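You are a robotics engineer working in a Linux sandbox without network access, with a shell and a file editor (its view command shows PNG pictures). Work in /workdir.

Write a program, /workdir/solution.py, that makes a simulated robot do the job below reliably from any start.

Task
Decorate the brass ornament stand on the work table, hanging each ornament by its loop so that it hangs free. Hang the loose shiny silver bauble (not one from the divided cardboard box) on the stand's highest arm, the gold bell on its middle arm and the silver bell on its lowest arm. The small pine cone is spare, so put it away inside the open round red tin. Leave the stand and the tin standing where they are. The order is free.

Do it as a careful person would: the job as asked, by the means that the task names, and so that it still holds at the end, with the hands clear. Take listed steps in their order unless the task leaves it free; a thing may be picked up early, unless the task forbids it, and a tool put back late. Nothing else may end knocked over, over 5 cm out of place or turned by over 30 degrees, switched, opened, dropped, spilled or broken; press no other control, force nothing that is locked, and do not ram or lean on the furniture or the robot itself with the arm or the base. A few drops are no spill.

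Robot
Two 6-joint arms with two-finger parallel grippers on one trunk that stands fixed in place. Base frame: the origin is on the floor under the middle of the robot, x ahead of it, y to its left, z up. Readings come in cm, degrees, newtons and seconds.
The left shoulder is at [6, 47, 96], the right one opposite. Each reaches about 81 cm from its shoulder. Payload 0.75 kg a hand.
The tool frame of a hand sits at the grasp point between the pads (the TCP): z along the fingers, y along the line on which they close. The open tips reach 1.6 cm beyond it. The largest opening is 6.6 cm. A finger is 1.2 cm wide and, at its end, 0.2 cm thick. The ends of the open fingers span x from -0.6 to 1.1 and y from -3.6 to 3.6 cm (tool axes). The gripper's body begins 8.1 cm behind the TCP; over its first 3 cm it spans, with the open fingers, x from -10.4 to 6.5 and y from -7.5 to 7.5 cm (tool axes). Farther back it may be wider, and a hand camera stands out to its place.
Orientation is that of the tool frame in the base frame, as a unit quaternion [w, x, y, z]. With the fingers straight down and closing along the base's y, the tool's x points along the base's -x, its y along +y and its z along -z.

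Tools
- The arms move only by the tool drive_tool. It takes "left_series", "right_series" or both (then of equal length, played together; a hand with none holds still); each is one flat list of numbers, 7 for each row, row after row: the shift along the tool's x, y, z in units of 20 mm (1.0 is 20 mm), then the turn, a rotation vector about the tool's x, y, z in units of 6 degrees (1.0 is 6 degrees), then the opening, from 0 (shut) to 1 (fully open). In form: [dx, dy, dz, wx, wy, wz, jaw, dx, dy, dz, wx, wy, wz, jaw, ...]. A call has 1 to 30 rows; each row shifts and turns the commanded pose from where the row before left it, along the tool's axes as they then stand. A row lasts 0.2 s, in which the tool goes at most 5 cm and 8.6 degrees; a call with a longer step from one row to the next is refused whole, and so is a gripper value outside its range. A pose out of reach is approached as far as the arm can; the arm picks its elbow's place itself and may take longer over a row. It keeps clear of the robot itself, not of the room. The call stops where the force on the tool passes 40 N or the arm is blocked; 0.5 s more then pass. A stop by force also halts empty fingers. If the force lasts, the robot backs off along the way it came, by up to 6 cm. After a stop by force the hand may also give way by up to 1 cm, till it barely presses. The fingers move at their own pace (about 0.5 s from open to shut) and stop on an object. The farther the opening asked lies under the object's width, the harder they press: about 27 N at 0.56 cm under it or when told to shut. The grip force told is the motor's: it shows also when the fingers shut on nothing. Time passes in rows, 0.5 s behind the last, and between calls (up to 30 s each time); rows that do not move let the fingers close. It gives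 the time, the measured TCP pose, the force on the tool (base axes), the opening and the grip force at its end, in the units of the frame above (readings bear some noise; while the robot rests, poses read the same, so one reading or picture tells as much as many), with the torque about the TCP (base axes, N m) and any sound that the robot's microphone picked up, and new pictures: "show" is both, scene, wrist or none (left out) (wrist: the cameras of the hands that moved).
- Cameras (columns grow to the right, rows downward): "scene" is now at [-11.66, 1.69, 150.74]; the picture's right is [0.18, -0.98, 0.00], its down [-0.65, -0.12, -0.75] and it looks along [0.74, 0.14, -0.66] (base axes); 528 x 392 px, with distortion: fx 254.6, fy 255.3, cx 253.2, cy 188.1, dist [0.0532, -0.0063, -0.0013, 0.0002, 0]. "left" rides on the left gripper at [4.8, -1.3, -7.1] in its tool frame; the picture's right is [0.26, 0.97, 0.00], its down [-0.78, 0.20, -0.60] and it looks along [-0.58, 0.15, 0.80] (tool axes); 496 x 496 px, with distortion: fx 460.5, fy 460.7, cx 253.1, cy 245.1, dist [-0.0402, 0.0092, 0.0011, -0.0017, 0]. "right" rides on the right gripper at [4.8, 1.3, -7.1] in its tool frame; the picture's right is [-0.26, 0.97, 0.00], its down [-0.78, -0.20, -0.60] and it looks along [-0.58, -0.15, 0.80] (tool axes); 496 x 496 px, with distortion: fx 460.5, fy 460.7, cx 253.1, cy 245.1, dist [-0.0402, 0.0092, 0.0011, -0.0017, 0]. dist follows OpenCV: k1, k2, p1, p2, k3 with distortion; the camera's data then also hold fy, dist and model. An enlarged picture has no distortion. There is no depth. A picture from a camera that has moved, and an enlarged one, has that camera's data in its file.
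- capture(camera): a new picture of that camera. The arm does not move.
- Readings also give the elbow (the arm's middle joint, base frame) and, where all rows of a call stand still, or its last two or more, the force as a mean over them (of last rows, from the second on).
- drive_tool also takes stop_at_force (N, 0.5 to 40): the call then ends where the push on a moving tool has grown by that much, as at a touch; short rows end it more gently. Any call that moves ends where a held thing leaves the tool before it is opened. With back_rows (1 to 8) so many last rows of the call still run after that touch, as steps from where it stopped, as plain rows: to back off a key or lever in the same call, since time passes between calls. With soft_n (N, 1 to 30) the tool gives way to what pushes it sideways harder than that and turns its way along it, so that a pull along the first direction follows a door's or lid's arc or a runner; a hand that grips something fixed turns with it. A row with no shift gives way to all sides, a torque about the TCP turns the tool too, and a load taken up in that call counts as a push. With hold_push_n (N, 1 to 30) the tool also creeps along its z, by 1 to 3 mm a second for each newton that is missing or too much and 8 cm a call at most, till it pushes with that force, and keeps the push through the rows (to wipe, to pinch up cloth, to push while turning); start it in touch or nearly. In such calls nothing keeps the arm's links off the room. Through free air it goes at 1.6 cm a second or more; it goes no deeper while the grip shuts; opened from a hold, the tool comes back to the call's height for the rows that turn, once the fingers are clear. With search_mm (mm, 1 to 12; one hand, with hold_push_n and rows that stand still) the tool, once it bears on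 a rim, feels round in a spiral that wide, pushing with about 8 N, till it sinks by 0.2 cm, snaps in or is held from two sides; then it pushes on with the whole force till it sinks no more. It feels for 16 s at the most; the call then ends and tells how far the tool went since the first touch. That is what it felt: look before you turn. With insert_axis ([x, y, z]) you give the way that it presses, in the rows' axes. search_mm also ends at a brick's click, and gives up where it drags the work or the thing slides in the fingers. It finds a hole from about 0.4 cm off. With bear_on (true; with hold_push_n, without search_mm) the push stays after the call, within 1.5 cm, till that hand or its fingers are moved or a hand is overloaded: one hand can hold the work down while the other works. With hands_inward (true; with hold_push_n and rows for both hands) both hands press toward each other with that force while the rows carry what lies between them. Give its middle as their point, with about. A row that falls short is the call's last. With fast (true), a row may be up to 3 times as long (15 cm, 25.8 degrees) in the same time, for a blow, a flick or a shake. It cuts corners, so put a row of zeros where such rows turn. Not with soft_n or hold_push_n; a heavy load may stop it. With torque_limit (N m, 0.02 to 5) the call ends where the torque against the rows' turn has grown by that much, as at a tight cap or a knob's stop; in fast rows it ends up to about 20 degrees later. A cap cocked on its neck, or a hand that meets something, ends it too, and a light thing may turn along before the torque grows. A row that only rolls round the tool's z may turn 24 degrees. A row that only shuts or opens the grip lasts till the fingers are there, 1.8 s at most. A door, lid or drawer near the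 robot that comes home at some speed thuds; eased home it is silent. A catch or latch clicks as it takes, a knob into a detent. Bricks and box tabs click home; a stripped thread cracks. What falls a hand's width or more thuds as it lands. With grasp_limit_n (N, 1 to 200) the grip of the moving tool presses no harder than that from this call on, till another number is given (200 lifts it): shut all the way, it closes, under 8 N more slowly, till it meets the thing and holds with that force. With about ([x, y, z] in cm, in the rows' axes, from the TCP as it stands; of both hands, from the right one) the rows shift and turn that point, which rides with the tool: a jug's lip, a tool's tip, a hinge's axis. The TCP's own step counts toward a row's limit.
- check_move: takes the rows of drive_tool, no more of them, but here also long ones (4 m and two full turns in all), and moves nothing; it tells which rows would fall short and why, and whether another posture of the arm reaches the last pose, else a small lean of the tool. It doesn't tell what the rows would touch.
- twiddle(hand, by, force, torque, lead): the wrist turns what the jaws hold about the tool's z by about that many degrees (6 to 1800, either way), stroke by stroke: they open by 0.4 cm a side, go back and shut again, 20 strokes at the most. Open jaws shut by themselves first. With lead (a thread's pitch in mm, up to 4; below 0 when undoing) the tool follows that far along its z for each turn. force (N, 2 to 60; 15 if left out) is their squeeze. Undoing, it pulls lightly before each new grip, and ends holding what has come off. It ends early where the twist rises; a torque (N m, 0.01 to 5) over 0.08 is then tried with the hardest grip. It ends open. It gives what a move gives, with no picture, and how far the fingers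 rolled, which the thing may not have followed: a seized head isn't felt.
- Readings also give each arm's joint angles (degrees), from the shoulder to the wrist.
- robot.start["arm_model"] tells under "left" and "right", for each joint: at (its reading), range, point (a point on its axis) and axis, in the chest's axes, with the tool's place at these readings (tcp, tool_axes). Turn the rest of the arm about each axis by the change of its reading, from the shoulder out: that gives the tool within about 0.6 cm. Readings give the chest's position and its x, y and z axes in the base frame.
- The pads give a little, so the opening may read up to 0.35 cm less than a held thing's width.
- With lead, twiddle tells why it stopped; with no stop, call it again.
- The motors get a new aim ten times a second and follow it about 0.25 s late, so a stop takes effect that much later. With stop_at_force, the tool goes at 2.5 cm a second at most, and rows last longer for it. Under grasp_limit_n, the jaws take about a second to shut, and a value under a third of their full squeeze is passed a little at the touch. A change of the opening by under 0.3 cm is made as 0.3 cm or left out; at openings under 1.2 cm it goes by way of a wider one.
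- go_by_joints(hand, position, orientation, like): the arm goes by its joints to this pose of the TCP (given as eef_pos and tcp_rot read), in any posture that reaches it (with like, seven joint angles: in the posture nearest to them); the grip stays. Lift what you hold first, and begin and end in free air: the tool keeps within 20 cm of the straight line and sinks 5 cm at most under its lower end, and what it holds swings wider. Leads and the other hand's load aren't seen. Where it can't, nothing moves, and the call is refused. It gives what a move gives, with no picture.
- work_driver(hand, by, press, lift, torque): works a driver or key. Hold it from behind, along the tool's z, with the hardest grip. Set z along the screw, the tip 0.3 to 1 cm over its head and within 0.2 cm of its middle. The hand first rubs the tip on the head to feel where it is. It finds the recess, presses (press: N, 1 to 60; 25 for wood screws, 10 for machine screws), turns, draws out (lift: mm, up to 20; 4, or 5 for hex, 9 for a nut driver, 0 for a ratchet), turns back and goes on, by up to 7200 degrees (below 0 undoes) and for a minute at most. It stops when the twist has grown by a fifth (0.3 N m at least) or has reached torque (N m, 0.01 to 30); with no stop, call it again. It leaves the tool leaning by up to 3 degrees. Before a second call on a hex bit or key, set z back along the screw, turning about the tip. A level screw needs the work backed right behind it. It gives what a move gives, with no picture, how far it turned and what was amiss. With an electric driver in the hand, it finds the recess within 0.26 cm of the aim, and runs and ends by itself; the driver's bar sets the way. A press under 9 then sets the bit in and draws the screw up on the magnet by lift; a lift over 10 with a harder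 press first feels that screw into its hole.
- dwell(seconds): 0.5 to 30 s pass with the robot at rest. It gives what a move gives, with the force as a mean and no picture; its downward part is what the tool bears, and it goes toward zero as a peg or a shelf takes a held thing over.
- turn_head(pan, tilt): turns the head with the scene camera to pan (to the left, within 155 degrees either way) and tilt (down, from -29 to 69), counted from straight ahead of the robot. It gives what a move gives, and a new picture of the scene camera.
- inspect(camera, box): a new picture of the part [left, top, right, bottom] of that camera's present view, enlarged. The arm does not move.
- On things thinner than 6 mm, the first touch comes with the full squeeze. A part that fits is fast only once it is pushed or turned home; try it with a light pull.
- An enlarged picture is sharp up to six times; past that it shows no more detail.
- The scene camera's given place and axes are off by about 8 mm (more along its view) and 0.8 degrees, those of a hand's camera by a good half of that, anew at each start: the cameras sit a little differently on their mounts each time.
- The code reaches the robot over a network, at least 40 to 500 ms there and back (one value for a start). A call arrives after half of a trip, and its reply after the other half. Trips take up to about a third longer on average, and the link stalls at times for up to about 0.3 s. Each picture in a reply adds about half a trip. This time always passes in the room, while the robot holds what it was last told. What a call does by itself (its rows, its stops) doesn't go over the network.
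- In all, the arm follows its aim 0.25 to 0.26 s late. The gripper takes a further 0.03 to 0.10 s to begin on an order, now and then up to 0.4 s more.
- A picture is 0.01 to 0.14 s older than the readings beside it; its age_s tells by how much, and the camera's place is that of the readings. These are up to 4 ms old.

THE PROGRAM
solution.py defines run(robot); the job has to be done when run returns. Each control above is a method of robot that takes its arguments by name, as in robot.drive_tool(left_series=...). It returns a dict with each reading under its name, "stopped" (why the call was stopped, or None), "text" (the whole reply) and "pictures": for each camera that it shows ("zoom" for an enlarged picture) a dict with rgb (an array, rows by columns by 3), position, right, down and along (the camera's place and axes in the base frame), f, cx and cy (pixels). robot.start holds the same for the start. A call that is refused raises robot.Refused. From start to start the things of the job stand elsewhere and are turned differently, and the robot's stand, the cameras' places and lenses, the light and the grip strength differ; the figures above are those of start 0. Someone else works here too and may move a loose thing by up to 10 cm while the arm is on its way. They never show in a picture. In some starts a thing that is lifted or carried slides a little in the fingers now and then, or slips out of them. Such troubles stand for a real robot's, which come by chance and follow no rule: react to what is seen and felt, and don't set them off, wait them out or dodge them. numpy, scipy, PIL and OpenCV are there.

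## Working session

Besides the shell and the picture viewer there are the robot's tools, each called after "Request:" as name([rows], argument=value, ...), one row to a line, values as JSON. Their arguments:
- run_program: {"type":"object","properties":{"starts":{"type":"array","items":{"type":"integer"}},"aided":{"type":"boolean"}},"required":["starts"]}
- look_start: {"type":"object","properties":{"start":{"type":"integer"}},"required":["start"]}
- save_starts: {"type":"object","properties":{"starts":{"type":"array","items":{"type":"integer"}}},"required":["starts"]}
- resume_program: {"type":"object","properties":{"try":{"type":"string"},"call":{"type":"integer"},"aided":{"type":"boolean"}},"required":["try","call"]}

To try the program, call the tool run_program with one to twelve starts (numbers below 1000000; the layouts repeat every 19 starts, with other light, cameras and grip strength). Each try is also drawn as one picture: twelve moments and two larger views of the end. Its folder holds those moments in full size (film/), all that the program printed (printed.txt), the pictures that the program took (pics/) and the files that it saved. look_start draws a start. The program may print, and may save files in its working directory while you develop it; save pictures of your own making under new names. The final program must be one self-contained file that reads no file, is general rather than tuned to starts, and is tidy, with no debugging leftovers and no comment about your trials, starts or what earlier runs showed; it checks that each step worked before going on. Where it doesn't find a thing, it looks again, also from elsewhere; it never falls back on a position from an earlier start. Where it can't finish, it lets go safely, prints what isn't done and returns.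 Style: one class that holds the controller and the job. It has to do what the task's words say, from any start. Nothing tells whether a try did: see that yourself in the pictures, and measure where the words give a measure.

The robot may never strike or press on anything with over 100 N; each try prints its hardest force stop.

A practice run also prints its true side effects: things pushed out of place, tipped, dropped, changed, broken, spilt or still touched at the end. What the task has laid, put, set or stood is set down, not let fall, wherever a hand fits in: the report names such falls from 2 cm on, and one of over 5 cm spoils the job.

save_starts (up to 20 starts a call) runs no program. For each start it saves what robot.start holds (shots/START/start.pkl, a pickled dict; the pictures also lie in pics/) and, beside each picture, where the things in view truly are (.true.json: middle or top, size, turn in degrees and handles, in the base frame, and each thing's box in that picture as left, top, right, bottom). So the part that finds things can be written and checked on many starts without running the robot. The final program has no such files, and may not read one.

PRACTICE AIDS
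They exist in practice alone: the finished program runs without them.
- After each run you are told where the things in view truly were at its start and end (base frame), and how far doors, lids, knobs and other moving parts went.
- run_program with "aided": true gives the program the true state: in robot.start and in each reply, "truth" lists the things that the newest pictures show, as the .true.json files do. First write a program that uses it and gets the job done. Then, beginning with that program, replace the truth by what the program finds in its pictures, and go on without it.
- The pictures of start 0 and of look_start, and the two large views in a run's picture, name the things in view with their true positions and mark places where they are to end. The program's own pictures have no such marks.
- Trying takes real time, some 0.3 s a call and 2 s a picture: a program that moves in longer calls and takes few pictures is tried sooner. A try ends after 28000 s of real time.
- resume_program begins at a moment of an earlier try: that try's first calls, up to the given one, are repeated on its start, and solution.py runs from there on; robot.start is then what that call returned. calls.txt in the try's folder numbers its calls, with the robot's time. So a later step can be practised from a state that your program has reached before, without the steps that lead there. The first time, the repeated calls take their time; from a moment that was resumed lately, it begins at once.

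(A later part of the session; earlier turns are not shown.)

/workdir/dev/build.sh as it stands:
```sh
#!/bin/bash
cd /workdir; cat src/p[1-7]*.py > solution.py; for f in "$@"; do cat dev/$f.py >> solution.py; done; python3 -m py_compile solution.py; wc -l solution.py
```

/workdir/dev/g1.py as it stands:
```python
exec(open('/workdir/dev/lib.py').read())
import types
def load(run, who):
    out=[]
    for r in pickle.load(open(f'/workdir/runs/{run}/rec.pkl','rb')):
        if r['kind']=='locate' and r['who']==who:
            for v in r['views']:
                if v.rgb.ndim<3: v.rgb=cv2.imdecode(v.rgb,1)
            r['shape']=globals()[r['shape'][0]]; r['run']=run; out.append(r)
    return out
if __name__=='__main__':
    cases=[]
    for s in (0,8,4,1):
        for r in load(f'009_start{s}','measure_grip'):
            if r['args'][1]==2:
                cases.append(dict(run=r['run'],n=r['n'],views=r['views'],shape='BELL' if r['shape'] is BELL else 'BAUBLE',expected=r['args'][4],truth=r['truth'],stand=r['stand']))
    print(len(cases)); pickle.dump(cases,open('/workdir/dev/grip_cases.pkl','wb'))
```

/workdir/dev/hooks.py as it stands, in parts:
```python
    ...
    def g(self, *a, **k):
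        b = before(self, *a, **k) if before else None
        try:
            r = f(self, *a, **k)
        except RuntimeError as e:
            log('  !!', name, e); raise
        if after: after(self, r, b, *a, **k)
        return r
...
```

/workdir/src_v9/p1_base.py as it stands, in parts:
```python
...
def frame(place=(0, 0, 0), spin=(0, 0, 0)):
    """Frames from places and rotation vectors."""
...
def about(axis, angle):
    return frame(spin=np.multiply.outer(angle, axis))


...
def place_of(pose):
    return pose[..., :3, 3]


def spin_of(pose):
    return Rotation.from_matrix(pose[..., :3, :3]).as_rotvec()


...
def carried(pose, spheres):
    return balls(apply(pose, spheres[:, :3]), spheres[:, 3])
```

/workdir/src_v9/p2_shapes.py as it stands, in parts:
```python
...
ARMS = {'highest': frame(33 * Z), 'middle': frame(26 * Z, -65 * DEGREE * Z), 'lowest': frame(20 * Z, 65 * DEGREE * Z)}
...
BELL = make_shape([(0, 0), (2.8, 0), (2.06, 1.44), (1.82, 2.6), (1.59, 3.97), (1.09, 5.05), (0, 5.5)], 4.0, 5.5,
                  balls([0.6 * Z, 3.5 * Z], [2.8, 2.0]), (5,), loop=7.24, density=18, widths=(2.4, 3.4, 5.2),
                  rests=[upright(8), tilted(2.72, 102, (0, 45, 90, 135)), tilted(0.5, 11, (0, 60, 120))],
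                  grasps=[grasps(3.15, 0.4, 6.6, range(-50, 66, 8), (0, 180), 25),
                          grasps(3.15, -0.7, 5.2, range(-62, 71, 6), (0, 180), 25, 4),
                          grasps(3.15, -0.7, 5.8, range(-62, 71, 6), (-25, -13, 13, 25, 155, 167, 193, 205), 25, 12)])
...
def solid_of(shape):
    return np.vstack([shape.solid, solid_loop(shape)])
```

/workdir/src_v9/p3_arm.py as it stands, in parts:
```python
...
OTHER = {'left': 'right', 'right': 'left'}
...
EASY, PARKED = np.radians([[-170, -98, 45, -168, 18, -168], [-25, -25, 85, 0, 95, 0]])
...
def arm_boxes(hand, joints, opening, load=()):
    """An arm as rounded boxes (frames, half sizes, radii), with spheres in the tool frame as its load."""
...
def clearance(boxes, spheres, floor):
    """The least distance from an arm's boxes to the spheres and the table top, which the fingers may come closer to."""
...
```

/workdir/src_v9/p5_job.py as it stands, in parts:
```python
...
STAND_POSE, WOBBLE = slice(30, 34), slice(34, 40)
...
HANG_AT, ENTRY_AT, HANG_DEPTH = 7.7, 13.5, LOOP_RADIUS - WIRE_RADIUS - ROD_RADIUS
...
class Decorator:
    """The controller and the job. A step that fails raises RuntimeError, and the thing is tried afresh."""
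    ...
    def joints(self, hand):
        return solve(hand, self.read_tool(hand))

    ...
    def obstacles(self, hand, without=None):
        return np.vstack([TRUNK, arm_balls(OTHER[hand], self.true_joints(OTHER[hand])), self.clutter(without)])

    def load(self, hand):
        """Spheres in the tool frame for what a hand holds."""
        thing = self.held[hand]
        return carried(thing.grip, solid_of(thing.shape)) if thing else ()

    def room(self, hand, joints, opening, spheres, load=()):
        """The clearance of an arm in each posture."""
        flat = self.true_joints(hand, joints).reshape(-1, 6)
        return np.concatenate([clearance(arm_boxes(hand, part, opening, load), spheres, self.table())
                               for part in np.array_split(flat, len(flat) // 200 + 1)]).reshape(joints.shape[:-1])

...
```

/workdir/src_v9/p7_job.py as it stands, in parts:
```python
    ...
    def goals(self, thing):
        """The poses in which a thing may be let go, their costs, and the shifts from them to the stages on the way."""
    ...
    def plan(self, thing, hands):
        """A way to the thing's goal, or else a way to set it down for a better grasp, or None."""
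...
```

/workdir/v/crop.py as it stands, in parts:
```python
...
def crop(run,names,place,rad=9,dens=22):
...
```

```bash
cd /workdir && cat > dev/tin1.py <<'EOF'
import sys,json,pickle,os,numpy as np,glob
src=''.join(open(f).read() for f in sorted(glob.glob(sys.argv[1]+'/p[1-7]*.py')))+open('/workdir/dev/hooks.py').read()
os.makedirs('/tmp/mock',exist_ok=True); os.chdir('/tmp/mock'); exec(compile(src,'s','exec'))
L=json.load(open('/workdir/dev/layouts.json'))
for n in sys.argv[2:]:
    class R: start=dict(pickle.load(open(f'/workdir/shots/{n}/start.pkl','rb')),truth=L[n])
    j=Decorator(R); T=j.truth; S=T['stand']; j.state[STAND_POSE]=[*S[:3,3],spin_of(S)[2]]
    for t in j.things: t.pose=T[t.name]
    for t in j.ornaments[:2]: t.pose=S@ARMS[t.arm]@frame([7.7,0,-HANG_DEPTH-t.shape.loop])@about(Z,np.pi/2); t.placed=True
    j.joints=lambda hand: PARKED
    c=j.ornaments[2]; p=j.plan(c,OTHER); g=p.tools[2]
    print(n,place_of(j.tin.pose)[:2],'final',p.goals.final,'cost %.1f'%p.cost,'foot',place_of(p.goal)-place_of(j.tin.pose),'tilt %.0f'%np.degrees(np.arccos(min(1,p.goal[2,2]))),'pitch %.0f'%-np.degrees(np.arcsin(g[2,2])),'hold %.1f'%p.grasp[2,3],'room',j.room(p.hand,p.joints[2:],5.4,j.obstacles(p.hand,c)),'q',np.degrees(p.joints[2]).round(),flush=True)
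EOF
OMP_NUM_THREADS=1 timeout 500 python3 dev/tin1.py /workdir/src $(seq 0 18)
```

```text
0 [ 59.  -19.5] final True cost 9.5 foot [0.  0.  1.1] tilt 0 pitch 80 hold 3.4 room [0.38 0.38 3.95] q [ 27.  54.  53.   2.  63. -13.]
1 [ 68.  -15.4] final True cost 16.6 foot [0.  0.  1.9] tilt 0 pitch 50 hold 4.3 room [0.71 0.71 3.85] q [ 26.  57.  53.   9.  31. -14.]
2 [ 56.7 -21.8] final True cost 7.4 foot [0.  0.  1.1] tilt 0 pitch 80 hold 3.4 room [0.38 0.38 3.95] q [ 24.  48.  64.   8.  61. -48.]
3 [ 53.3 -24.6] final True cost 7.7 foot [0.  0.  1.1] tilt 0 pitch 80 hold 3.4 room [0.38 0.38 3.95] q [ 23.  40.  80.   9.  53. -48.]
4 [ 51.3 -21. ] final True cost 7.3 foot [0.  0.  1.1] tilt 0 pitch 80 hold 3.4 room [0.38 0.38 3.95] q [ 26.  42.  76.  11.  59. -75.]
5 [ 47.7 -24. ] final True cost 7.4 foot [0.  0.  1.1] tilt 0 pitch 80 hold 3.4 room [0.38 0.38 3.95] q [ 28.  31.  97.   3.  42. -13.]
6 [ 43.1 -26. ] final True cost 7.4 foot [0.  0.  1.1] tilt 0 pitch 80 hold 3.4 room [0.38 0.38 3.95] q [ 26.  26. 106.  12.  43. -67.]
7 [ 65.1 -22.3] final True cost 11.0 foot [0.  0.  1.9] tilt 0 pitch 60 hold 3.4 room [0.39 0.39 3.63] q [ 26.  51.  62. -18.  40.  34.]
8 [ 65.3 -16.8] final True cost 11.9 foot [0.  0.  1.9] tilt 0 pitch 60 hold 3.4 room [0.37 0.37 3.63] q [26. 55. 53.  3. 41. -5.]
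9 [ 55.6 -20.6] final True cost 8.0 foot [0.  0.  1.1] tilt 0 pitch 80 hold 3.4 room [0.38 0.38 3.95] q [ 26.  46.  68.   5.  57. -30.]
10 [ 59.4 -23.8] final True cost 7.7 foot [0.  0.  1.1] tilt 0 pitch 80 hold 3.4 room [0.38 0.38 3.95] q [24. 50. 60. -2. 60. 10.]
11 [ 57.5 -23. ] final True cost 7.5 foot [0.  0.  1.1] tilt 0 pitch 80 hold 3.4 room [0.38 0.38 3.95] q [ 23.  49.  62.   8.  62. -50.]
12 [ 59.8 -26.1] final True cost 7.9 foot [0.  0.  1.1] tilt 0 pitch 80 hold 3.4 room [0.38 0.38 3.95] q [ 20.  49.  62.   3.  59. -17.]
13 [ 51.6 -29.3] final True cost 7.5 foot [0.  0.  1.1] tilt 0 pitch 80 hold 3.4 room [0.4  0.4  3.95] q [23. 34. 92. -7. 46. 33.]
14 [ 60.  -19.7] final True cost 9.3 foot [0.  0.  1.9] tilt 0 pitch 70 hold 3.4 room [0.66 0.66 4.23] q [ 25.  48.  65.   6.  48. -17.]
15 [ 51.8 -24.7] final True cost 7.5 foot [0.  0.  1.1] tilt 0 pitch 80 hold 3.4 room [0.38 0.38 3.95] q [ 24.  37.  85.   8.  50. -44.]
16 [ 55.  -27.4] final True cost 7.5 foot [0.  0.  1.1] tilt 0 pitch 80 hold 3.4 room [0.4  0.4  3.95] q [ 19.  42.  77.  10.  56. -58.]
17 [ 57.2 -17.7] final True cost 8.1 foot [0.  0.  1.1] tilt 0 pitch 80 hold 3.4 room [0.4  0.4  3.95] q [30. 52. 57.  0. 61. -0.]
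18 [ 57.1 -16.7] final True cost 8.5 foot [0.  0.  1.1] tilt 0 pitch 80 hold 3.4 room [0.38 0.38 3.95] q [31. 53. 55. -2. 62. 11.]
```

```bash
cd /workdir && dev/build.sh && cmp solution.py runs/023_start191/solution.py && echo same
```

```text
1593 solution.py
same
```

Request:
run_program(starts=[201,202,203,204,205,206,207,208,209,210,211,212], aided=false)

```text
start 201: the program ran to its end; ended at 470 s after 159 calls; force stops 0; side effects: none; picture: runs/025_start201/film.png
truly, at the start (base frame, cm): shiny silver bauble middle [76.4, 28.3, 78.1], turned 135.0 degrees; top arm of the stand top [55.9, 10.6, 109.2], turned -135.0 degrees; gold bell ornament middle [65.8, 21.8, 80.6], turned 43.0 degrees; middle arm of the stand top [63.2, 12.2, 102.2], turned 160.0 degrees; silver bell ornament middle [46.0, 0.7, 80.6], turned 135.0 degrees; low arm of the stand top [54.2, 3.3, 96.2], turned -70.0 degrees; pine cone ornament middle [44.6, -8.1, 81.0], turned 65.0 degrees; round tin middle [57.5, -23.0, 78.7], turned -173.0 degrees
truly, at the end (base frame, cm): shiny silver bauble middle [55.4, 11.0, 104.3], turned 15.0 degrees; top arm of the stand top [55.9, 10.6, 109.2], turned -135.0 degrees; gold bell ornament middle [63.4, 12.7, 98.0], turned -1.0 degrees; middle arm of the stand top [63.2, 12.2, 102.2], turned 160.0 degrees; silver bell ornament middle [54.0, 3.2, 92.0], turned 118.0 degrees; low arm of the stand top [54.2, 3.3, 96.2], turned -70.0 degrees; pine cone ornament middle [57.3, -23.2, 81.4], turned 31.0 degrees; round tin middle [57.5, -23.0, 78.7], turned -174.0 degrees
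truly, parts that move: right back drawer slides from 0 (shut) to 320 (open) mm: 0 at the start, 0 to 0 on the way, 0 at the end
silver bell: the silver bell is not where it was

start 202: the program ran to its end; ended at 388 s after 144 calls; force stops 0; side effects: none; picture: runs/025_start202/film.png
truly, at the start (base frame, cm): shiny silver bauble middle [72.9, 24.8, 78.1], turned 135.0 degrees; top arm of the stand top [52.3, 7.1, 109.2], turned -135.0 degrees; gold bell ornament middle [61.5, 16.3, 80.6], turned 135.0 degrees; middle arm of the stand top [59.7, 8.7, 102.2], turned 160.0 degrees; silver bell ornament middle [41.9, -3.5, 80.6], turned 27.0 degrees; low arm of the stand top [50.7, -0.3, 96.2], turned -70.0 degrees; pine cone ornament middle [39.2, -12.0, 81.0], turned 54.0 degrees; round tin middle [59.8, -26.1, 78.7], turned 26.0 degrees
truly, at the end (base frame, cm): shiny silver bauble middle [51.7, 7.6, 104.2], turned 43.0 degrees; top arm of the stand top [52.3, 7.1, 109.2], turned -135.0 degrees; gold bell ornament middle [60.0, 9.6, 98.0], turned 121.0 degrees; middle arm of the stand top [59.7, 8.7, 102.2], turned 160.0 degrees; silver bell ornament middle [50.2, -0.5, 92.0], turned 82.0 degrees; low arm of the stand top [50.7, -0.3, 96.2], turned -70.0 degrees; pine cone ornament middle [59.5, -25.9, 81.4], turned 28.0 degrees; round tin middle [59.8, -26.1, 78.7], turned 26.0 degrees
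truly, parts that move: right back drawer slides from 0 (shut) to 320 (open) mm: 0 at the start, 0 to 0 on the way, 0 at the end

start 203: the program ran to its end; ended at 457 s after 153 calls; force stops 0; side effects: none; picture: runs/025_start203/film.png
truly, at the start (base frame, cm): shiny silver bauble middle [65.8, 17.7, 78.1], turned 135.0 degrees; top arm of the stand top [45.3, 0.0, 109.2], turned -135.0 degrees; gold bell ornament middle [54.4, 9.2, 80.6], turned 135.0 degrees; middle arm of the stand top [52.6, 1.6, 102.2], turned 160.0 degrees; silver bell ornament middle [35.4, -9.9, 80.6], turned 135.0 degrees; low arm of the stand top [43.6, -7.3, 96.2], turned -70.0 degrees; pine cone ornament middle [34.6, -19.4, 81.0], turned 35.0 degrees; round tin middle [51.6, -29.3, 78.7], turned -87.0 degrees; brass ornament stand middle [49.0, -3.7, 95.2], turned -45.0 degrees
truly, at the end (base frame, cm): shiny silver bauble middle [44.6, 0.6, 104.2], turned 45.0 degrees; top arm of the stand top [45.3, 0.0, 109.2], turned -135.0 degrees; gold bell ornament middle [52.9, 2.6, 98.0], turned 128.0 degrees; middle arm of the stand top [52.6, 1.6, 102.2], turned 160.0 degrees; silver bell ornament middle [43.7, -7.3, 92.0], turned 123.0 degrees; low arm of the stand top [43.6, -7.3, 96.2], turned -70.0 degrees; pine cone ornament middle [51.4, -29.0, 81.4], turned 1.0 degrees; round tin middle [51.6, -29.3, 78.7], turned -87.0 degrees
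truly, parts that move: right back drawer slides from 0 (shut) to 320 (open) mm: 0 at the start, 0 to 0 on the way, 0 at the end

start 204: the program ran to its end; ended at 425 s after 157 calls; force stops 0; side effects: none; picture: runs/025_start204/film.png
truly, at the start (base frame, cm): shiny silver bauble middle [76.4, 28.3, 78.1], turned 135.0 degrees; top arm of the stand top [55.9, 10.6, 109.2], turned -135.0 degrees; gold bell ornament middle [67.7, 19.9, 80.6], turned -134.0 degrees; middle arm of the stand top [63.2, 12.2, 102.2], turned 160.0 degrees; silver bell ornament middle [46.0, 0.7, 80.6], turned 135.0 degrees; low arm of the stand top [54.2, 3.3, 96.2], turned -70.0 degrees; pine cone ornament middle [52.0, -7.6, 81.0], turned -83.0 degrees; round tin middle [60.0, -19.7, 78.7], turned -138.0 degrees
truly, at the end (base frame, cm): shiny silver bauble middle [55.0, 11.4, 104.2], turned 56.0 degrees; top arm of the stand top [55.9, 10.6, 109.2], turned -135.0 degrees; gold bell ornament middle [63.3, 12.5, 98.0], turned -174.0 degrees; middle arm of the stand top [63.2, 12.2, 102.2], turned 160.0 degrees; silver bell ornament middle [53.4, 3.0, 92.0], turned 151.0 degrees; low arm of the stand top [54.2, 3.3, 96.2], turned -70.0 degrees; pine cone ornament middle [59.7, -19.8, 81.4], turned -102.0 degrees; round tin middle [60.0, -19.7, 78.7], turned -138.0 degrees
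truly, parts that move: right back drawer slides from 0 (shut) to 320 (open) mm: 0 at the start, 0 to 0 on the way, 0 at the end

start 205: the program ran to its end; ended at 424 s after 147 calls; force stops 0; side effects: none; picture: runs/025_start205/film.png
truly, at the start (base frame, cm): shiny silver bauble middle [72.9, 24.8, 78.1], turned 135.0 degrees; top arm of the stand top [52.3, 7.1, 109.2], turned -135.0 degrees; gold bell ornament middle [62.2, 17.7, 80.6], turned -40.0 degrees; middle arm of the stand top [59.7, 8.7, 102.2], turned 160.0 degrees; silver bell ornament middle [42.4, -2.8, 80.6], turned 135.0 degrees; low arm of the stand top [50.7, -0.3, 96.2], turned -70.0 degrees; pine cone ornament middle [38.7, -10.3, 81.0], turned 56.0 degrees; round tin middle [51.8, -24.7, 78.7], turned 179.0 degrees
truly, at the end (base frame, cm): shiny silver bauble middle [52.1, 7.3, 104.3], turned 5.0 degrees; top arm of the stand top [52.3, 7.1, 109.2], turned -135.0 degrees; gold bell ornament middle [59.9, 9.5, 98.0], turned -49.0 degrees; middle arm of the stand top [59.7, 8.7, 102.2], turned 160.0 degrees; silver bell ornament middle [50.5, -0.4, 92.0], turned 130.0 degrees; low arm of the stand top [50.7, -0.3, 96.2], turned -70.0 degrees; pine cone ornament middle [52.0, -24.7, 81.4], turned 29.0 degrees; round tin middle [51.8, -24.7, 78.7], turned 179.0 degrees
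truly, parts that move: right back drawer slides from 0 (shut) to 320 (open) mm: 0 at the start, 0 to 0 on the way, 0 at the end

start 206: the program ran to its end; ended at 385 s after 146 calls; force stops 0; side effects: none; picture: runs/025_start206/film.png
truly, at the start (base frame, cm): shiny silver bauble middle [69.3, 21.3, 78.1], turned 135.0 degrees; top arm of the stand top [48.8, 3.5, 109.2], turned -135.0 degrees; gold bell ornament middle [58.0, 12.7, 80.6], turned 135.0 degrees; middle arm of the stand top [56.1, 5.2, 102.2], turned 160.0 degrees; silver bell ornament middle [38.9, -6.4, 80.6], turned 135.0 degrees; low arm of the stand top [47.2, -3.8, 96.2], turned -70.0 degrees; pine cone ornament middle [37.1, -14.6, 81.0], turned 157.0 degrees; round tin middle [55.0, -27.4, 78.7], turned -81.0 degrees; brass ornament stand middle [52.5, -0.2, 95.2], turned -45.0 degrees
truly, at the end (base frame, cm): shiny silver bauble middle [48.2, 4.1, 104.3], turned 18.0 degrees; top arm of the stand top [48.8, 3.5, 109.2], turned -135.0 degrees; gold bell ornament middle [56.4, 6.0, 98.0], turned 130.0 degrees; middle arm of the stand top [56.1, 5.2, 102.2], turned 160.0 degrees; silver bell ornament middle [47.0, -3.6, 92.2], turned 124.0 degrees; low arm of the stand top [47.2, -3.8, 96.2], turned -70.0 degrees; pine cone ornament middle [54.9, -27.3, 81.4], turned 114.0 degrees; round tin middle [55.0, -27.4, 78.7], turned -81.0 degrees
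truly, parts that move: right back drawer slides from 0 (shut) to 320 (open) mm: 0 at the start, 0 to 0 on the way, 0 at the end

start 207: the program ran to its end; ended at 453 s after 163 calls; force stops 0; side effects: none; picture: runs/025_start207/film.png
truly, at the start (base frame, cm): shiny silver bauble middle [76.4, 28.3, 78.1], turned 135.0 degrees; top arm of the stand top [55.9, 10.6, 109.2], turned -135.0 degrees; gold bell ornament middle [66.0, 21.5, 80.6], turned 141.0 degrees; middle arm of the stand top [63.2, 12.2, 102.2], turned 160.0 degrees; silver bell ornament middle [46.0, 0.7, 80.6], turned 135.0 degrees; low arm of the stand top [54.2, 3.3, 96.2], turned -70.0 degrees; pine cone ornament middle [41.6, -8.4, 81.0], turned 123.0 degrees; round tin middle [57.2, -17.7, 78.7], turned -33.0 degrees
truly, at the end (base frame, cm): shiny silver bauble middle [55.7, 10.7, 104.2], turned 48.0 degrees; top arm of the stand top [55.9, 10.6, 109.2], turned -135.0 degrees; gold bell ornament middle [63.3, 12.5, 98.0], turned 138.0 degrees; middle arm of the stand top [63.2, 12.2, 102.2], turned 160.0 degrees; silver bell ornament middle [53.5, 3.0, 92.0], turned 138.0 degrees; low arm of the stand top [54.2, 3.3, 96.2], turned -70.0 degrees; pine cone ornament middle [57.1, -17.9, 81.4], turned 91.0 degrees; round tin middle [57.2, -17.7, 78.7], turned -33.0 degrees
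truly, parts that move: right back drawer slides from 0 (shut) to 320 (open) mm: 0 at the start, 0 to 0 on the way, 0 at the end
silver bell: the silver bell is not where it was

start 208: the program ran to its end; ended at 451 s after 163 calls; force stops 0; side effects: none; picture: runs/025_start208/film.png
truly, at the start (base frame, cm): shiny silver bauble middle [76.4, 28.3, 78.1], turned 135.0 degrees; top arm of the stand top [55.9, 10.6, 109.2], turned -135.0 degrees; gold bell ornament middle [65.1, 19.8, 80.6], turned 135.0 degrees; middle arm of the stand top [63.2, 12.2, 102.2], turned 160.0 degrees; silver bell ornament middle [46.0, 0.7, 80.6], turned 135.0 degrees; low arm of the stand top [54.2, 3.3, 96.2], turned -70.0 degrees; pine cone ornament middle [45.5, -11.8, 81.0], turned 53.0 degrees; round tin middle [57.1, -16.7, 78.7], turned 103.0 degrees
truly, at the end (base frame, cm): shiny silver bauble middle [55.1, 11.2, 104.4], turned 54.0 degrees; top arm of the stand top [55.9, 10.6, 109.2], turned -135.0 degrees; gold bell ornament middle [63.4, 12.7, 98.0], turned 135.0 degrees; middle arm of the stand top [63.2, 12.2, 102.2], turned 160.0 degrees; silver bell ornament middle [53.4, 3.0, 92.0], turned 143.0 degrees; low arm of the stand top [54.2, 3.3, 96.2], turned -70.0 degrees; pine cone ornament middle [57.1, -16.5, 81.4], turned 62.0 degrees; round tin middle [57.1, -16.7, 78.7], turned 103.0 degrees
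truly, parts that move: right back drawer slides from 0 (shut) to 320 (open) mm: 0 at the start, 0 to 0 on the way, 0 at the end

start 209: the program ran to its end; ended at 406 s after 151 calls; force stops 0; side effects: none; picture: runs/025_start209/film.png
truly, at the start (base frame, cm): shiny silver bauble middle [69.3, 21.3, 78.1], turned 135.0 degrees; top arm of the stand top [48.8, 3.5, 109.2], turned -135.0 degrees; gold bell ornament middle [56.9, 15.7, 80.6], turned 132.0 degrees; middle arm of the stand top [56.1, 5.2, 102.2], turned 160.0 degrees; silver bell ornament middle [38.9, -6.4, 80.6], turned 135.0 degrees; low arm of the stand top [47.2, -3.8, 96.2], turned -70.0 degrees; pine cone ornament middle [36.3, -13.1, 81.0], turned -46.0 degrees; round tin middle [59.0, -19.5, 78.7], turned -41.0 degrees; brass ornament stand middle [52.5, -0.2, 95.2], turned -45.0 degrees
truly, at the end (base frame, cm): shiny silver bauble middle [48.3, 4.1, 104.3], turned 25.0 degrees; top arm of the stand top [48.8, 3.5, 109.2], turned -135.0 degrees; gold bell ornament middle [56.4, 5.9, 98.0], turned 140.0 degrees; middle arm of the stand top [56.1, 5.2, 102.2], turned 160.0 degrees; silver bell ornament middle [47.0, -3.9, 92.0], turned 125.0 degrees; low arm of the stand top [47.2, -3.8, 96.2], turned -70.0 degrees; pine cone ornament middle [58.6, -19.6, 81.4], turned -103.0 degrees; round tin middle [59.0, -19.5, 78.7], turned -41.0 degrees
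truly, parts that move: right back drawer slides from 0 (shut) to 320 (open) mm: 0 at the start, 0 to 0 on the way, 0 at the end

start 210: the program ran to its end; ended at 423 s after 154 calls; force stops 0; side effects: none; picture: runs/025_start210/film.png
truly, at the start (base frame, cm): shiny silver bauble middle [76.4, 28.3, 78.1], turned 135.0 degrees; top arm of the stand top [55.9, 10.6, 109.2], turned -135.0 degrees; gold bell ornament middle [69.2, 18.5, 80.6], turned 126.0 degrees; middle arm of the stand top [63.2, 12.2, 102.2], turned 160.0 degrees; silver bell ornament middle [46.0, 0.7, 80.6], turned 135.0 degrees; low arm of the stand top [54.2, 3.3, 96.2], turned -70.0 degrees; pine cone ornament middle [48.5, -7.6, 81.0], turned -40.0 degrees; round tin middle [68.0, -15.4, 78.7], turned 118.0 degrees
truly, at the end (base frame, cm): shiny silver bauble middle [55.1, 11.3, 104.3], turned 27.0 degrees; top arm of the stand top [55.9, 10.6, 109.2], turned -135.0 degrees; gold bell ornament middle [63.5, 13.0, 98.0], turned 138.0 degrees; middle arm of the stand top [63.2, 12.2, 102.2], turned 160.0 degrees; silver bell ornament middle [53.2, 2.9, 92.0], turned 142.0 degrees; low arm of the stand top [54.2, 3.3, 96.2], turned -70.0 degrees; pine cone ornament middle [67.5, -15.6, 81.4], turned -75.0 degrees; round tin middle [68.0, -15.4, 78.7], turned 119.0 degrees
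truly, parts that move: right back drawer slides from 0 (shut) to 320 (open) mm: 0 at the start, 0 to 0 on the way, 0 at the end

start 211: the program ran to its end; ended at 424 s after 151 calls; force stops 0; side effects: none; picture: runs/025_start211/film.png
truly, at the start (base frame, cm): shiny silver bauble middle [76.4, 28.3, 78.1], turned 135.0 degrees; top arm of the stand top [55.9, 10.6, 109.2], turned -135.0 degrees; gold bell ornament middle [65.1, 19.8, 80.6], turned 135.0 degrees; middle arm of the stand top [63.2, 12.2, 102.2], turned 160.0 degrees; silver bell ornament middle [48.1, -2.0, 80.6], turned -50.0 degrees; low arm of the stand top [54.2, 3.3, 96.2], turned -70.0 degrees; pine cone ornament middle [43.8, -9.9, 81.0], turned 135.0 degrees; round tin middle [56.7, -21.8, 78.7], turned 140.0 degrees
truly, at the end (base frame, cm): shiny silver bauble middle [55.7, 10.7, 104.3], turned 22.0 degrees; top arm of the stand top [55.9, 10.6, 109.2], turned -135.0 degrees; gold bell ornament middle [63.5, 12.9, 98.0], turned 149.0 degrees; middle arm of the stand top [63.2, 12.2, 102.2], turned 160.0 degrees; silver bell ornament middle [53.2, 2.9, 92.0], turned -39.0 degrees; low arm of the stand top [54.2, 3.3, 96.2], turned -70.0 degrees; pine cone ornament middle [56.6, -21.7, 81.4], turned 121.0 degrees; round tin middle [56.7, -21.8, 78.7], turned 140.0 degrees
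truly, parts that move: right back drawer slides from 0 (shut) to 320 (open) mm: 0 at the start, 0 to 0 on the way, 0 at the end

start 212: the program ran to its end; ended at 423 s after 158 calls; force stops 0; side effects: none; picture: runs/025_start212/film.png
truly, at the start (base frame, cm): shiny silver bauble middle [69.3, 21.3, 78.1], turned 135.0 degrees; top arm of the stand top [48.8, 3.5, 109.2], turned -135.0 degrees; gold bell ornament middle [58.0, 12.7, 80.6], turned 135.0 degrees; middle arm of the stand top [56.1, 5.2, 102.2], turned 160.0 degrees; silver bell ornament middle [39.2, -8.4, 80.6], turned -116.0 degrees; low arm of the stand top [47.2, -3.8, 96.2], turned -70.0 degrees; pine cone ornament middle [35.9, -17.0, 81.0], turned -51.0 degrees; round tin middle [53.3, -24.6, 78.7], turned -95.0 degrees
truly, at the end (base frame, cm): shiny silver bauble middle [48.2, 4.2, 104.2], turned 31.0 degrees; top arm of the stand top [48.8, 3.5, 109.2], turned -135.0 degrees; gold bell ornament middle [56.4, 5.9, 98.0], turned 125.0 degrees; middle arm of the stand top [56.1, 5.2, 102.2], turned 160.0 degrees; silver bell ornament middle [46.8, -3.9, 92.1], turned -73.0 degrees; low arm of the stand top [47.2, -3.8, 96.2], turned -70.0 degrees; pine cone ornament middle [53.1, -24.5, 81.4], turned -89.0 degrees; round tin middle [53.3, -24.6, 78.7], turned -95.0 degrees
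truly, parts that move: right back drawer slides from 0 (shut) to 320 (open) mm: 0 at the start, 0 to 0 on the way, 0 at the end
silver bell: the silver bell is not where it was
```

```bash
cd /workdir && for s in 181 187; do echo == $s; grep -n "not where it was" runs/022_start$s/log.txt | head -1 | cut -d: -f1 | xargs -I{} sh -c "sed -n \$(({}-16)),\$(({}+16))p runs/022_start$s/log.txt" | grep -v "learn \|learn_from" | cut -c1-190 | grep -v "follow"; done; grep -l "silver bell is not where" runs/0{19,20,21,22,23,25}*/printed.txt | wc -l; grep -h "is not where\|has moved" runs/0{19,20,21,22,23,25}*/printed.txt | sort | uniq -c
```

```text
== 181
 355.9 c111 set_down right pine cone
 361.4 c112 let_go right pine cone
 363.8 c113   jaw right 5.56 -> 5.56 0.0
 376.4 c116   jaw right 6.6 -> 6.58 0.1
 376.4 c120   locate 67 confirm TIN share 0.77 wire 0.00 seen 1.00 n 1 at [ 59.06 -24.1   76.18] axis [ 0. -0.  1.]
 376.4 c120   locate 68 confirm BELL share 0.78 wire 0.87 seen 1.00 n 1 at [47.18 -3.54 76.  ] axis [-0.01  0.    1.  ]
 376.4 c120 surveyed [('tin', 'seen'), ('pine cone', 'done'), ('silver bell', 'seen')]
 376.4 c120 handle silver bell
 376.4 c120 plan silver bell right True cost 4.4 | pick head -15 pitch 37 yz -0.00 xz -0.79 | goal head 27 pitch 38 yz 0.00 xz -0.79 tilt 0 yaw -10 hold [ 0.1 -0.4  3.1] q [ 63.  58.  63. -6
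 390.3 c123   locate 69 go_and_see BELL share 0.08 wire 0.08 seen 0.20 n 1 at [ 45.43 -11.51  78.67] axis [-0.01  0.98 -0.21]
 390.3 c123   !! handle the silver bell is not where it was
 399.1 c128   locate 71 confirm TIN share 0.77 wire 0.00 seen 1.00 n 1 at [ 59.07 -24.1   76.18] axis [-0.   -0.01  1.  ]
 399.1 c128   locate 72 confirm BELL share 0.33 wire 0.66 seen 1.00 n 1 at [49.46 -0.13 78.32] axis [-0.74 -0.66 -0.12]
 399.1 c128   locate 73 search BELL share 0.79 wire 0.83 seen 1.00 n 1 scene spots 101 at [39.7  -4.69 75.94] axis [-0.01  0.    1.  ] tint [-0.66  0.09 -0.01]
 399.1 c128 surveyed [('tin', 'seen'), ('silver bell', 'seen')]
 399.1 c128 handle silver bell
 399.1 c128 plan silver bell right True cost 4.3 | pick head -15 pitch 37 yz 0.00 xz -0.79 | goal head 25 pitch 38 yz 0.00 xz -0.79 tilt 0 yaw 0 hold [ 0.  -0.5  3.1] q [ 70.  51.  79. -67. 
 418.1 c130   locate 74 go_and_see BELL share 0.76 wire 0.85 seen 1.00 n 1 at [39.8  -4.47 75.81] axis [-0.02  0.    1.  ]
 418.1 c130 plan silver bell right True cost 4.3 | pick head -16 pitch 37 yz 0.00 xz -0.80 | goal head 25 pitch 38 yz 0.00 xz -0.79 tilt 0 yaw 0 hold [ 0.  -0.5  3.1] q [ 70.  52.  77. -66. 
 432.8 c133   watch left [-0.94 34.75 18.  ]
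 432.8 c133 pick_up right silver bell
== 187
 302.4 c107   jaw right 6.6 -> 6.6 0.0
 302.4 c111   locate 64 confirm TIN share 0.82 wire 0.00 seen 1.00 n 1 at [ 54.89 -27.68  76.43] axis [ 0. -0.  1.]
 302.4 c111   locate 65 confirm BELL share 0.78 wire 0.71 seen 1.00 n 1 at [38.87 -6.67 76.34] axis [-0.04  0.    1.  ]
 302.4 c111 surveyed [('tin', 'seen'), ('pine cone', 'done'), ('silver bell', 'seen')]
 302.4 c111 handle silver bell
 302.4 c111 plan silver bell right True cost 4.5 | pick head 26 pitch 36 yz -0.02 xz -0.81 | goal head 12 pitch 38 yz 0.00 xz -0.79 tilt 0 yaw 10 hold [-0.1 -0.4  3.1] q [  61.   36.  112. -
 313.5 c114   locate 66 go_and_see BELL share 0.69 wire 0.77 seen 1.00 n 1 at [38.94 -6.65 76.21] axis [-0.03  0.    1.  ]
 313.5 c114 plan silver bell right True cost 4.4 | pick head 26 pitch 36 yz -0.02 xz -0.81 | goal head 12 pitch 38 yz 0.00 xz -0.79 tilt 0 yaw 10 hold [-0.1 -0.4  3.1] q [  61.   36.  112. -
 328.3 c117   watch left [ 5.47 33.   18.  ]
 328.3 c117 pick_up right silver bell
 328.3 c118   locate 67 pick_up BELL share 0.21 wire 0.10 seen 0.78 n 1 d [-0.1  0.1  0.  -0.2 -0.1  0. ]
 328.3 c118   !! pick_up the silver bell is not where it was
 328.3 c118   !! handle the silver bell is not where it was
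 344.6 c126   locate 69 confirm TIN share 0.80 wire 0.00 seen 1.00 n 1 at [ 54.9  -27.67  76.42] axis [ 0. -0.  1.]
 344.6 c126   locate 70 confirm BELL share 0.09 wire 0.13 seen 1.00 n 1 at [41.88 -6.5  76.32] axis [-0.04 -0.    1.  ]
 344.6 c126   locate 71 search BELL share 0.77 wire 0.82 seen 1.00 n 1 scene spots 101 at [ 39.89 -13.2   76.22] axis [-0.02  0.    1.  ] tint [-0.29  0.03 -0.  ]
 344.6 c126 surveyed [('tin', 'seen'), ('silver bell', 'seen')]
 344.6 c126 handle silver bell
 344.6 c126 plan silver bell right True cost 4.0 | pick head 8 pitch 37 yz -0.00 xz -0.80 | goal head 14 pitch 38 yz 0.00 xz -0.79 tilt 0 yaw 0 hold [-0.  -0.5  3.1] q [  60.   35.  116. -10
 361.6 c128   locate 72 go_and_see BELL share 0.75 wire 0.84 seen 1.00 n 1 at [ 39.82 -13.14  76.27] axis [-0.01  0.    1.  ]
 361.6 c128 plan silver bell right True cost 3.9 | pick head 8 pitch 37 yz -0.01 xz -0.80 | goal head 14 pitch 38 yz 0.00 xz -0.79 tilt 0 yaw 0 hold [-0.  -0.5  3.1] q [  60.   34.  116. -10
10
      3 gold bell: the gold bell has moved
      1 pine cone: the pine cone is not where it was
     10 silver bell: the silver bell is not where it was
```

```bash
cd /workdir && for s in 201 207 212; do echo == $s; ls runs/025_start$s/pics | grep png | tail -32 | tr '\n' ' '; echo; done
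```

```text
== 201
116_right.png 118_right.png 120_right.png 126_zoom.png 127_right.png 129_zoom.png 130_right.png 137_zoom.png 138_zoom.png 139_zoom.png 140_zoom.png 144_right.png 147_zoom.png 148_zoom.png 149_zoom.png 150_zoom.png 154_right.png 158_right.png 160_right.png 165_left.png 167_left.png 169_left.png 171_left.png 180_zoom.png 181_zoom.png 182_zoom.png 183_zoom.png 184_zoom.png 186_zoom.png 187_zoom.png 188_zoom.png 190_left.png 
== 207
120_right.png 122_right.png 124_right.png 130_zoom.png 131_right.png 133_zoom.png 134_right.png 141_zoom.png 142_zoom.png 143_zoom.png 144_zoom.png 148_right.png 151_zoom.png 152_zoom.png 153_zoom.png 154_zoom.png 158_right.png 162_right.png 164_right.png 169_left.png 171_left.png 173_left.png 175_left.png 185_zoom.png 186_zoom.png 187_zoom.png 188_zoom.png 189_zoom.png 190_zoom.png 191_zoom.png 192_zoom.png 194_left.png 
== 212
111_right.png 113_right.png 115_right.png 121_zoom.png 122_right.png 124_zoom.png 125_right.png 133_zoom.png 134_zoom.png 135_zoom.png 136_zoom.png 140_right.png 142_zoom.png 143_zoom.png 144_zoom.png 145_zoom.png 148_right.png 152_right.png 157_right.png 161_left.png 163_left.png 165_left.png 169_left.png 178_zoom.png 179_zoom.png 180_zoom.png 181_zoom.png 182_zoom.png 183_zoom.png 184_zoom.png 185_zoom.png 187_left.png 
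```

```bash
cd /workdir && cat > v/knock.py <<'EOF'
__name__='x'; exec(open('/workdir/dev/g1.py').read())
for run,n,where in (('022_start181',69,[47.3,-3.3,76]),('022_start187',67,[38.9,-6.4,76])):
    R=pickle.load(open(f'/workdir/runs/{run}/rec.pkl','rb'))
    i=[k for k,r in enumerate(R) if r['kind']=='locate' and r['n']==n][0]
    j=max(k for k in range(i) if R[k]['kind']=='locate' and R[k]['shape']==['BELL'])
    for r in R[j:i]:
        if r['kind']=='follow':
            path=np.linspace(r['start'],r['q'],200)
            c=clearance(arm_boxes(r['hand'],path,6.6),carried(frame(where),solid_of(BELL)),-100)
            print(run,r['hand'],'least gap to the bell %.1f cm at share %.2f'%(c.min(),c.argmin()/199))
EOF
python3 v/knock.py
cat > v/c2.py <<'EOF'
__name__='x'; exec(open('/workdir/v/crop.py').read())
ims=[]
for run,a,b,c,p in (('025_start201',range(137,141),['144_right'],range(147,151),[45,-2,79]),('025_start207',range(141,145),['148_right'],range(151,155),[45,-2,79]),('025_start212',range(133,137),['140_right'],range(142,146),[40,-10,79])):
    for g in (['%d_zoom'%i for i in a],b,['%d_zoom'%i for i in c]):
        x=crop(run,g,p,14,11); ims.append(x[0] if x else np.zeros((309,309,3),np.uint8))
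cv2.imwrite('/workdir/v/a.png',np.vstack([np.hstack(ims[i:i+3]) for i in range(0,9,3)]))
EOF
python3 v/c2.py
```

```text
022_start181 right least gap to the bell 4.0 cm at share 0.95
022_start187 right least gap to the bell 3.1 cm at share 1.00
022_start187 left least gap to the bell 32.1 cm at share 1.00
```

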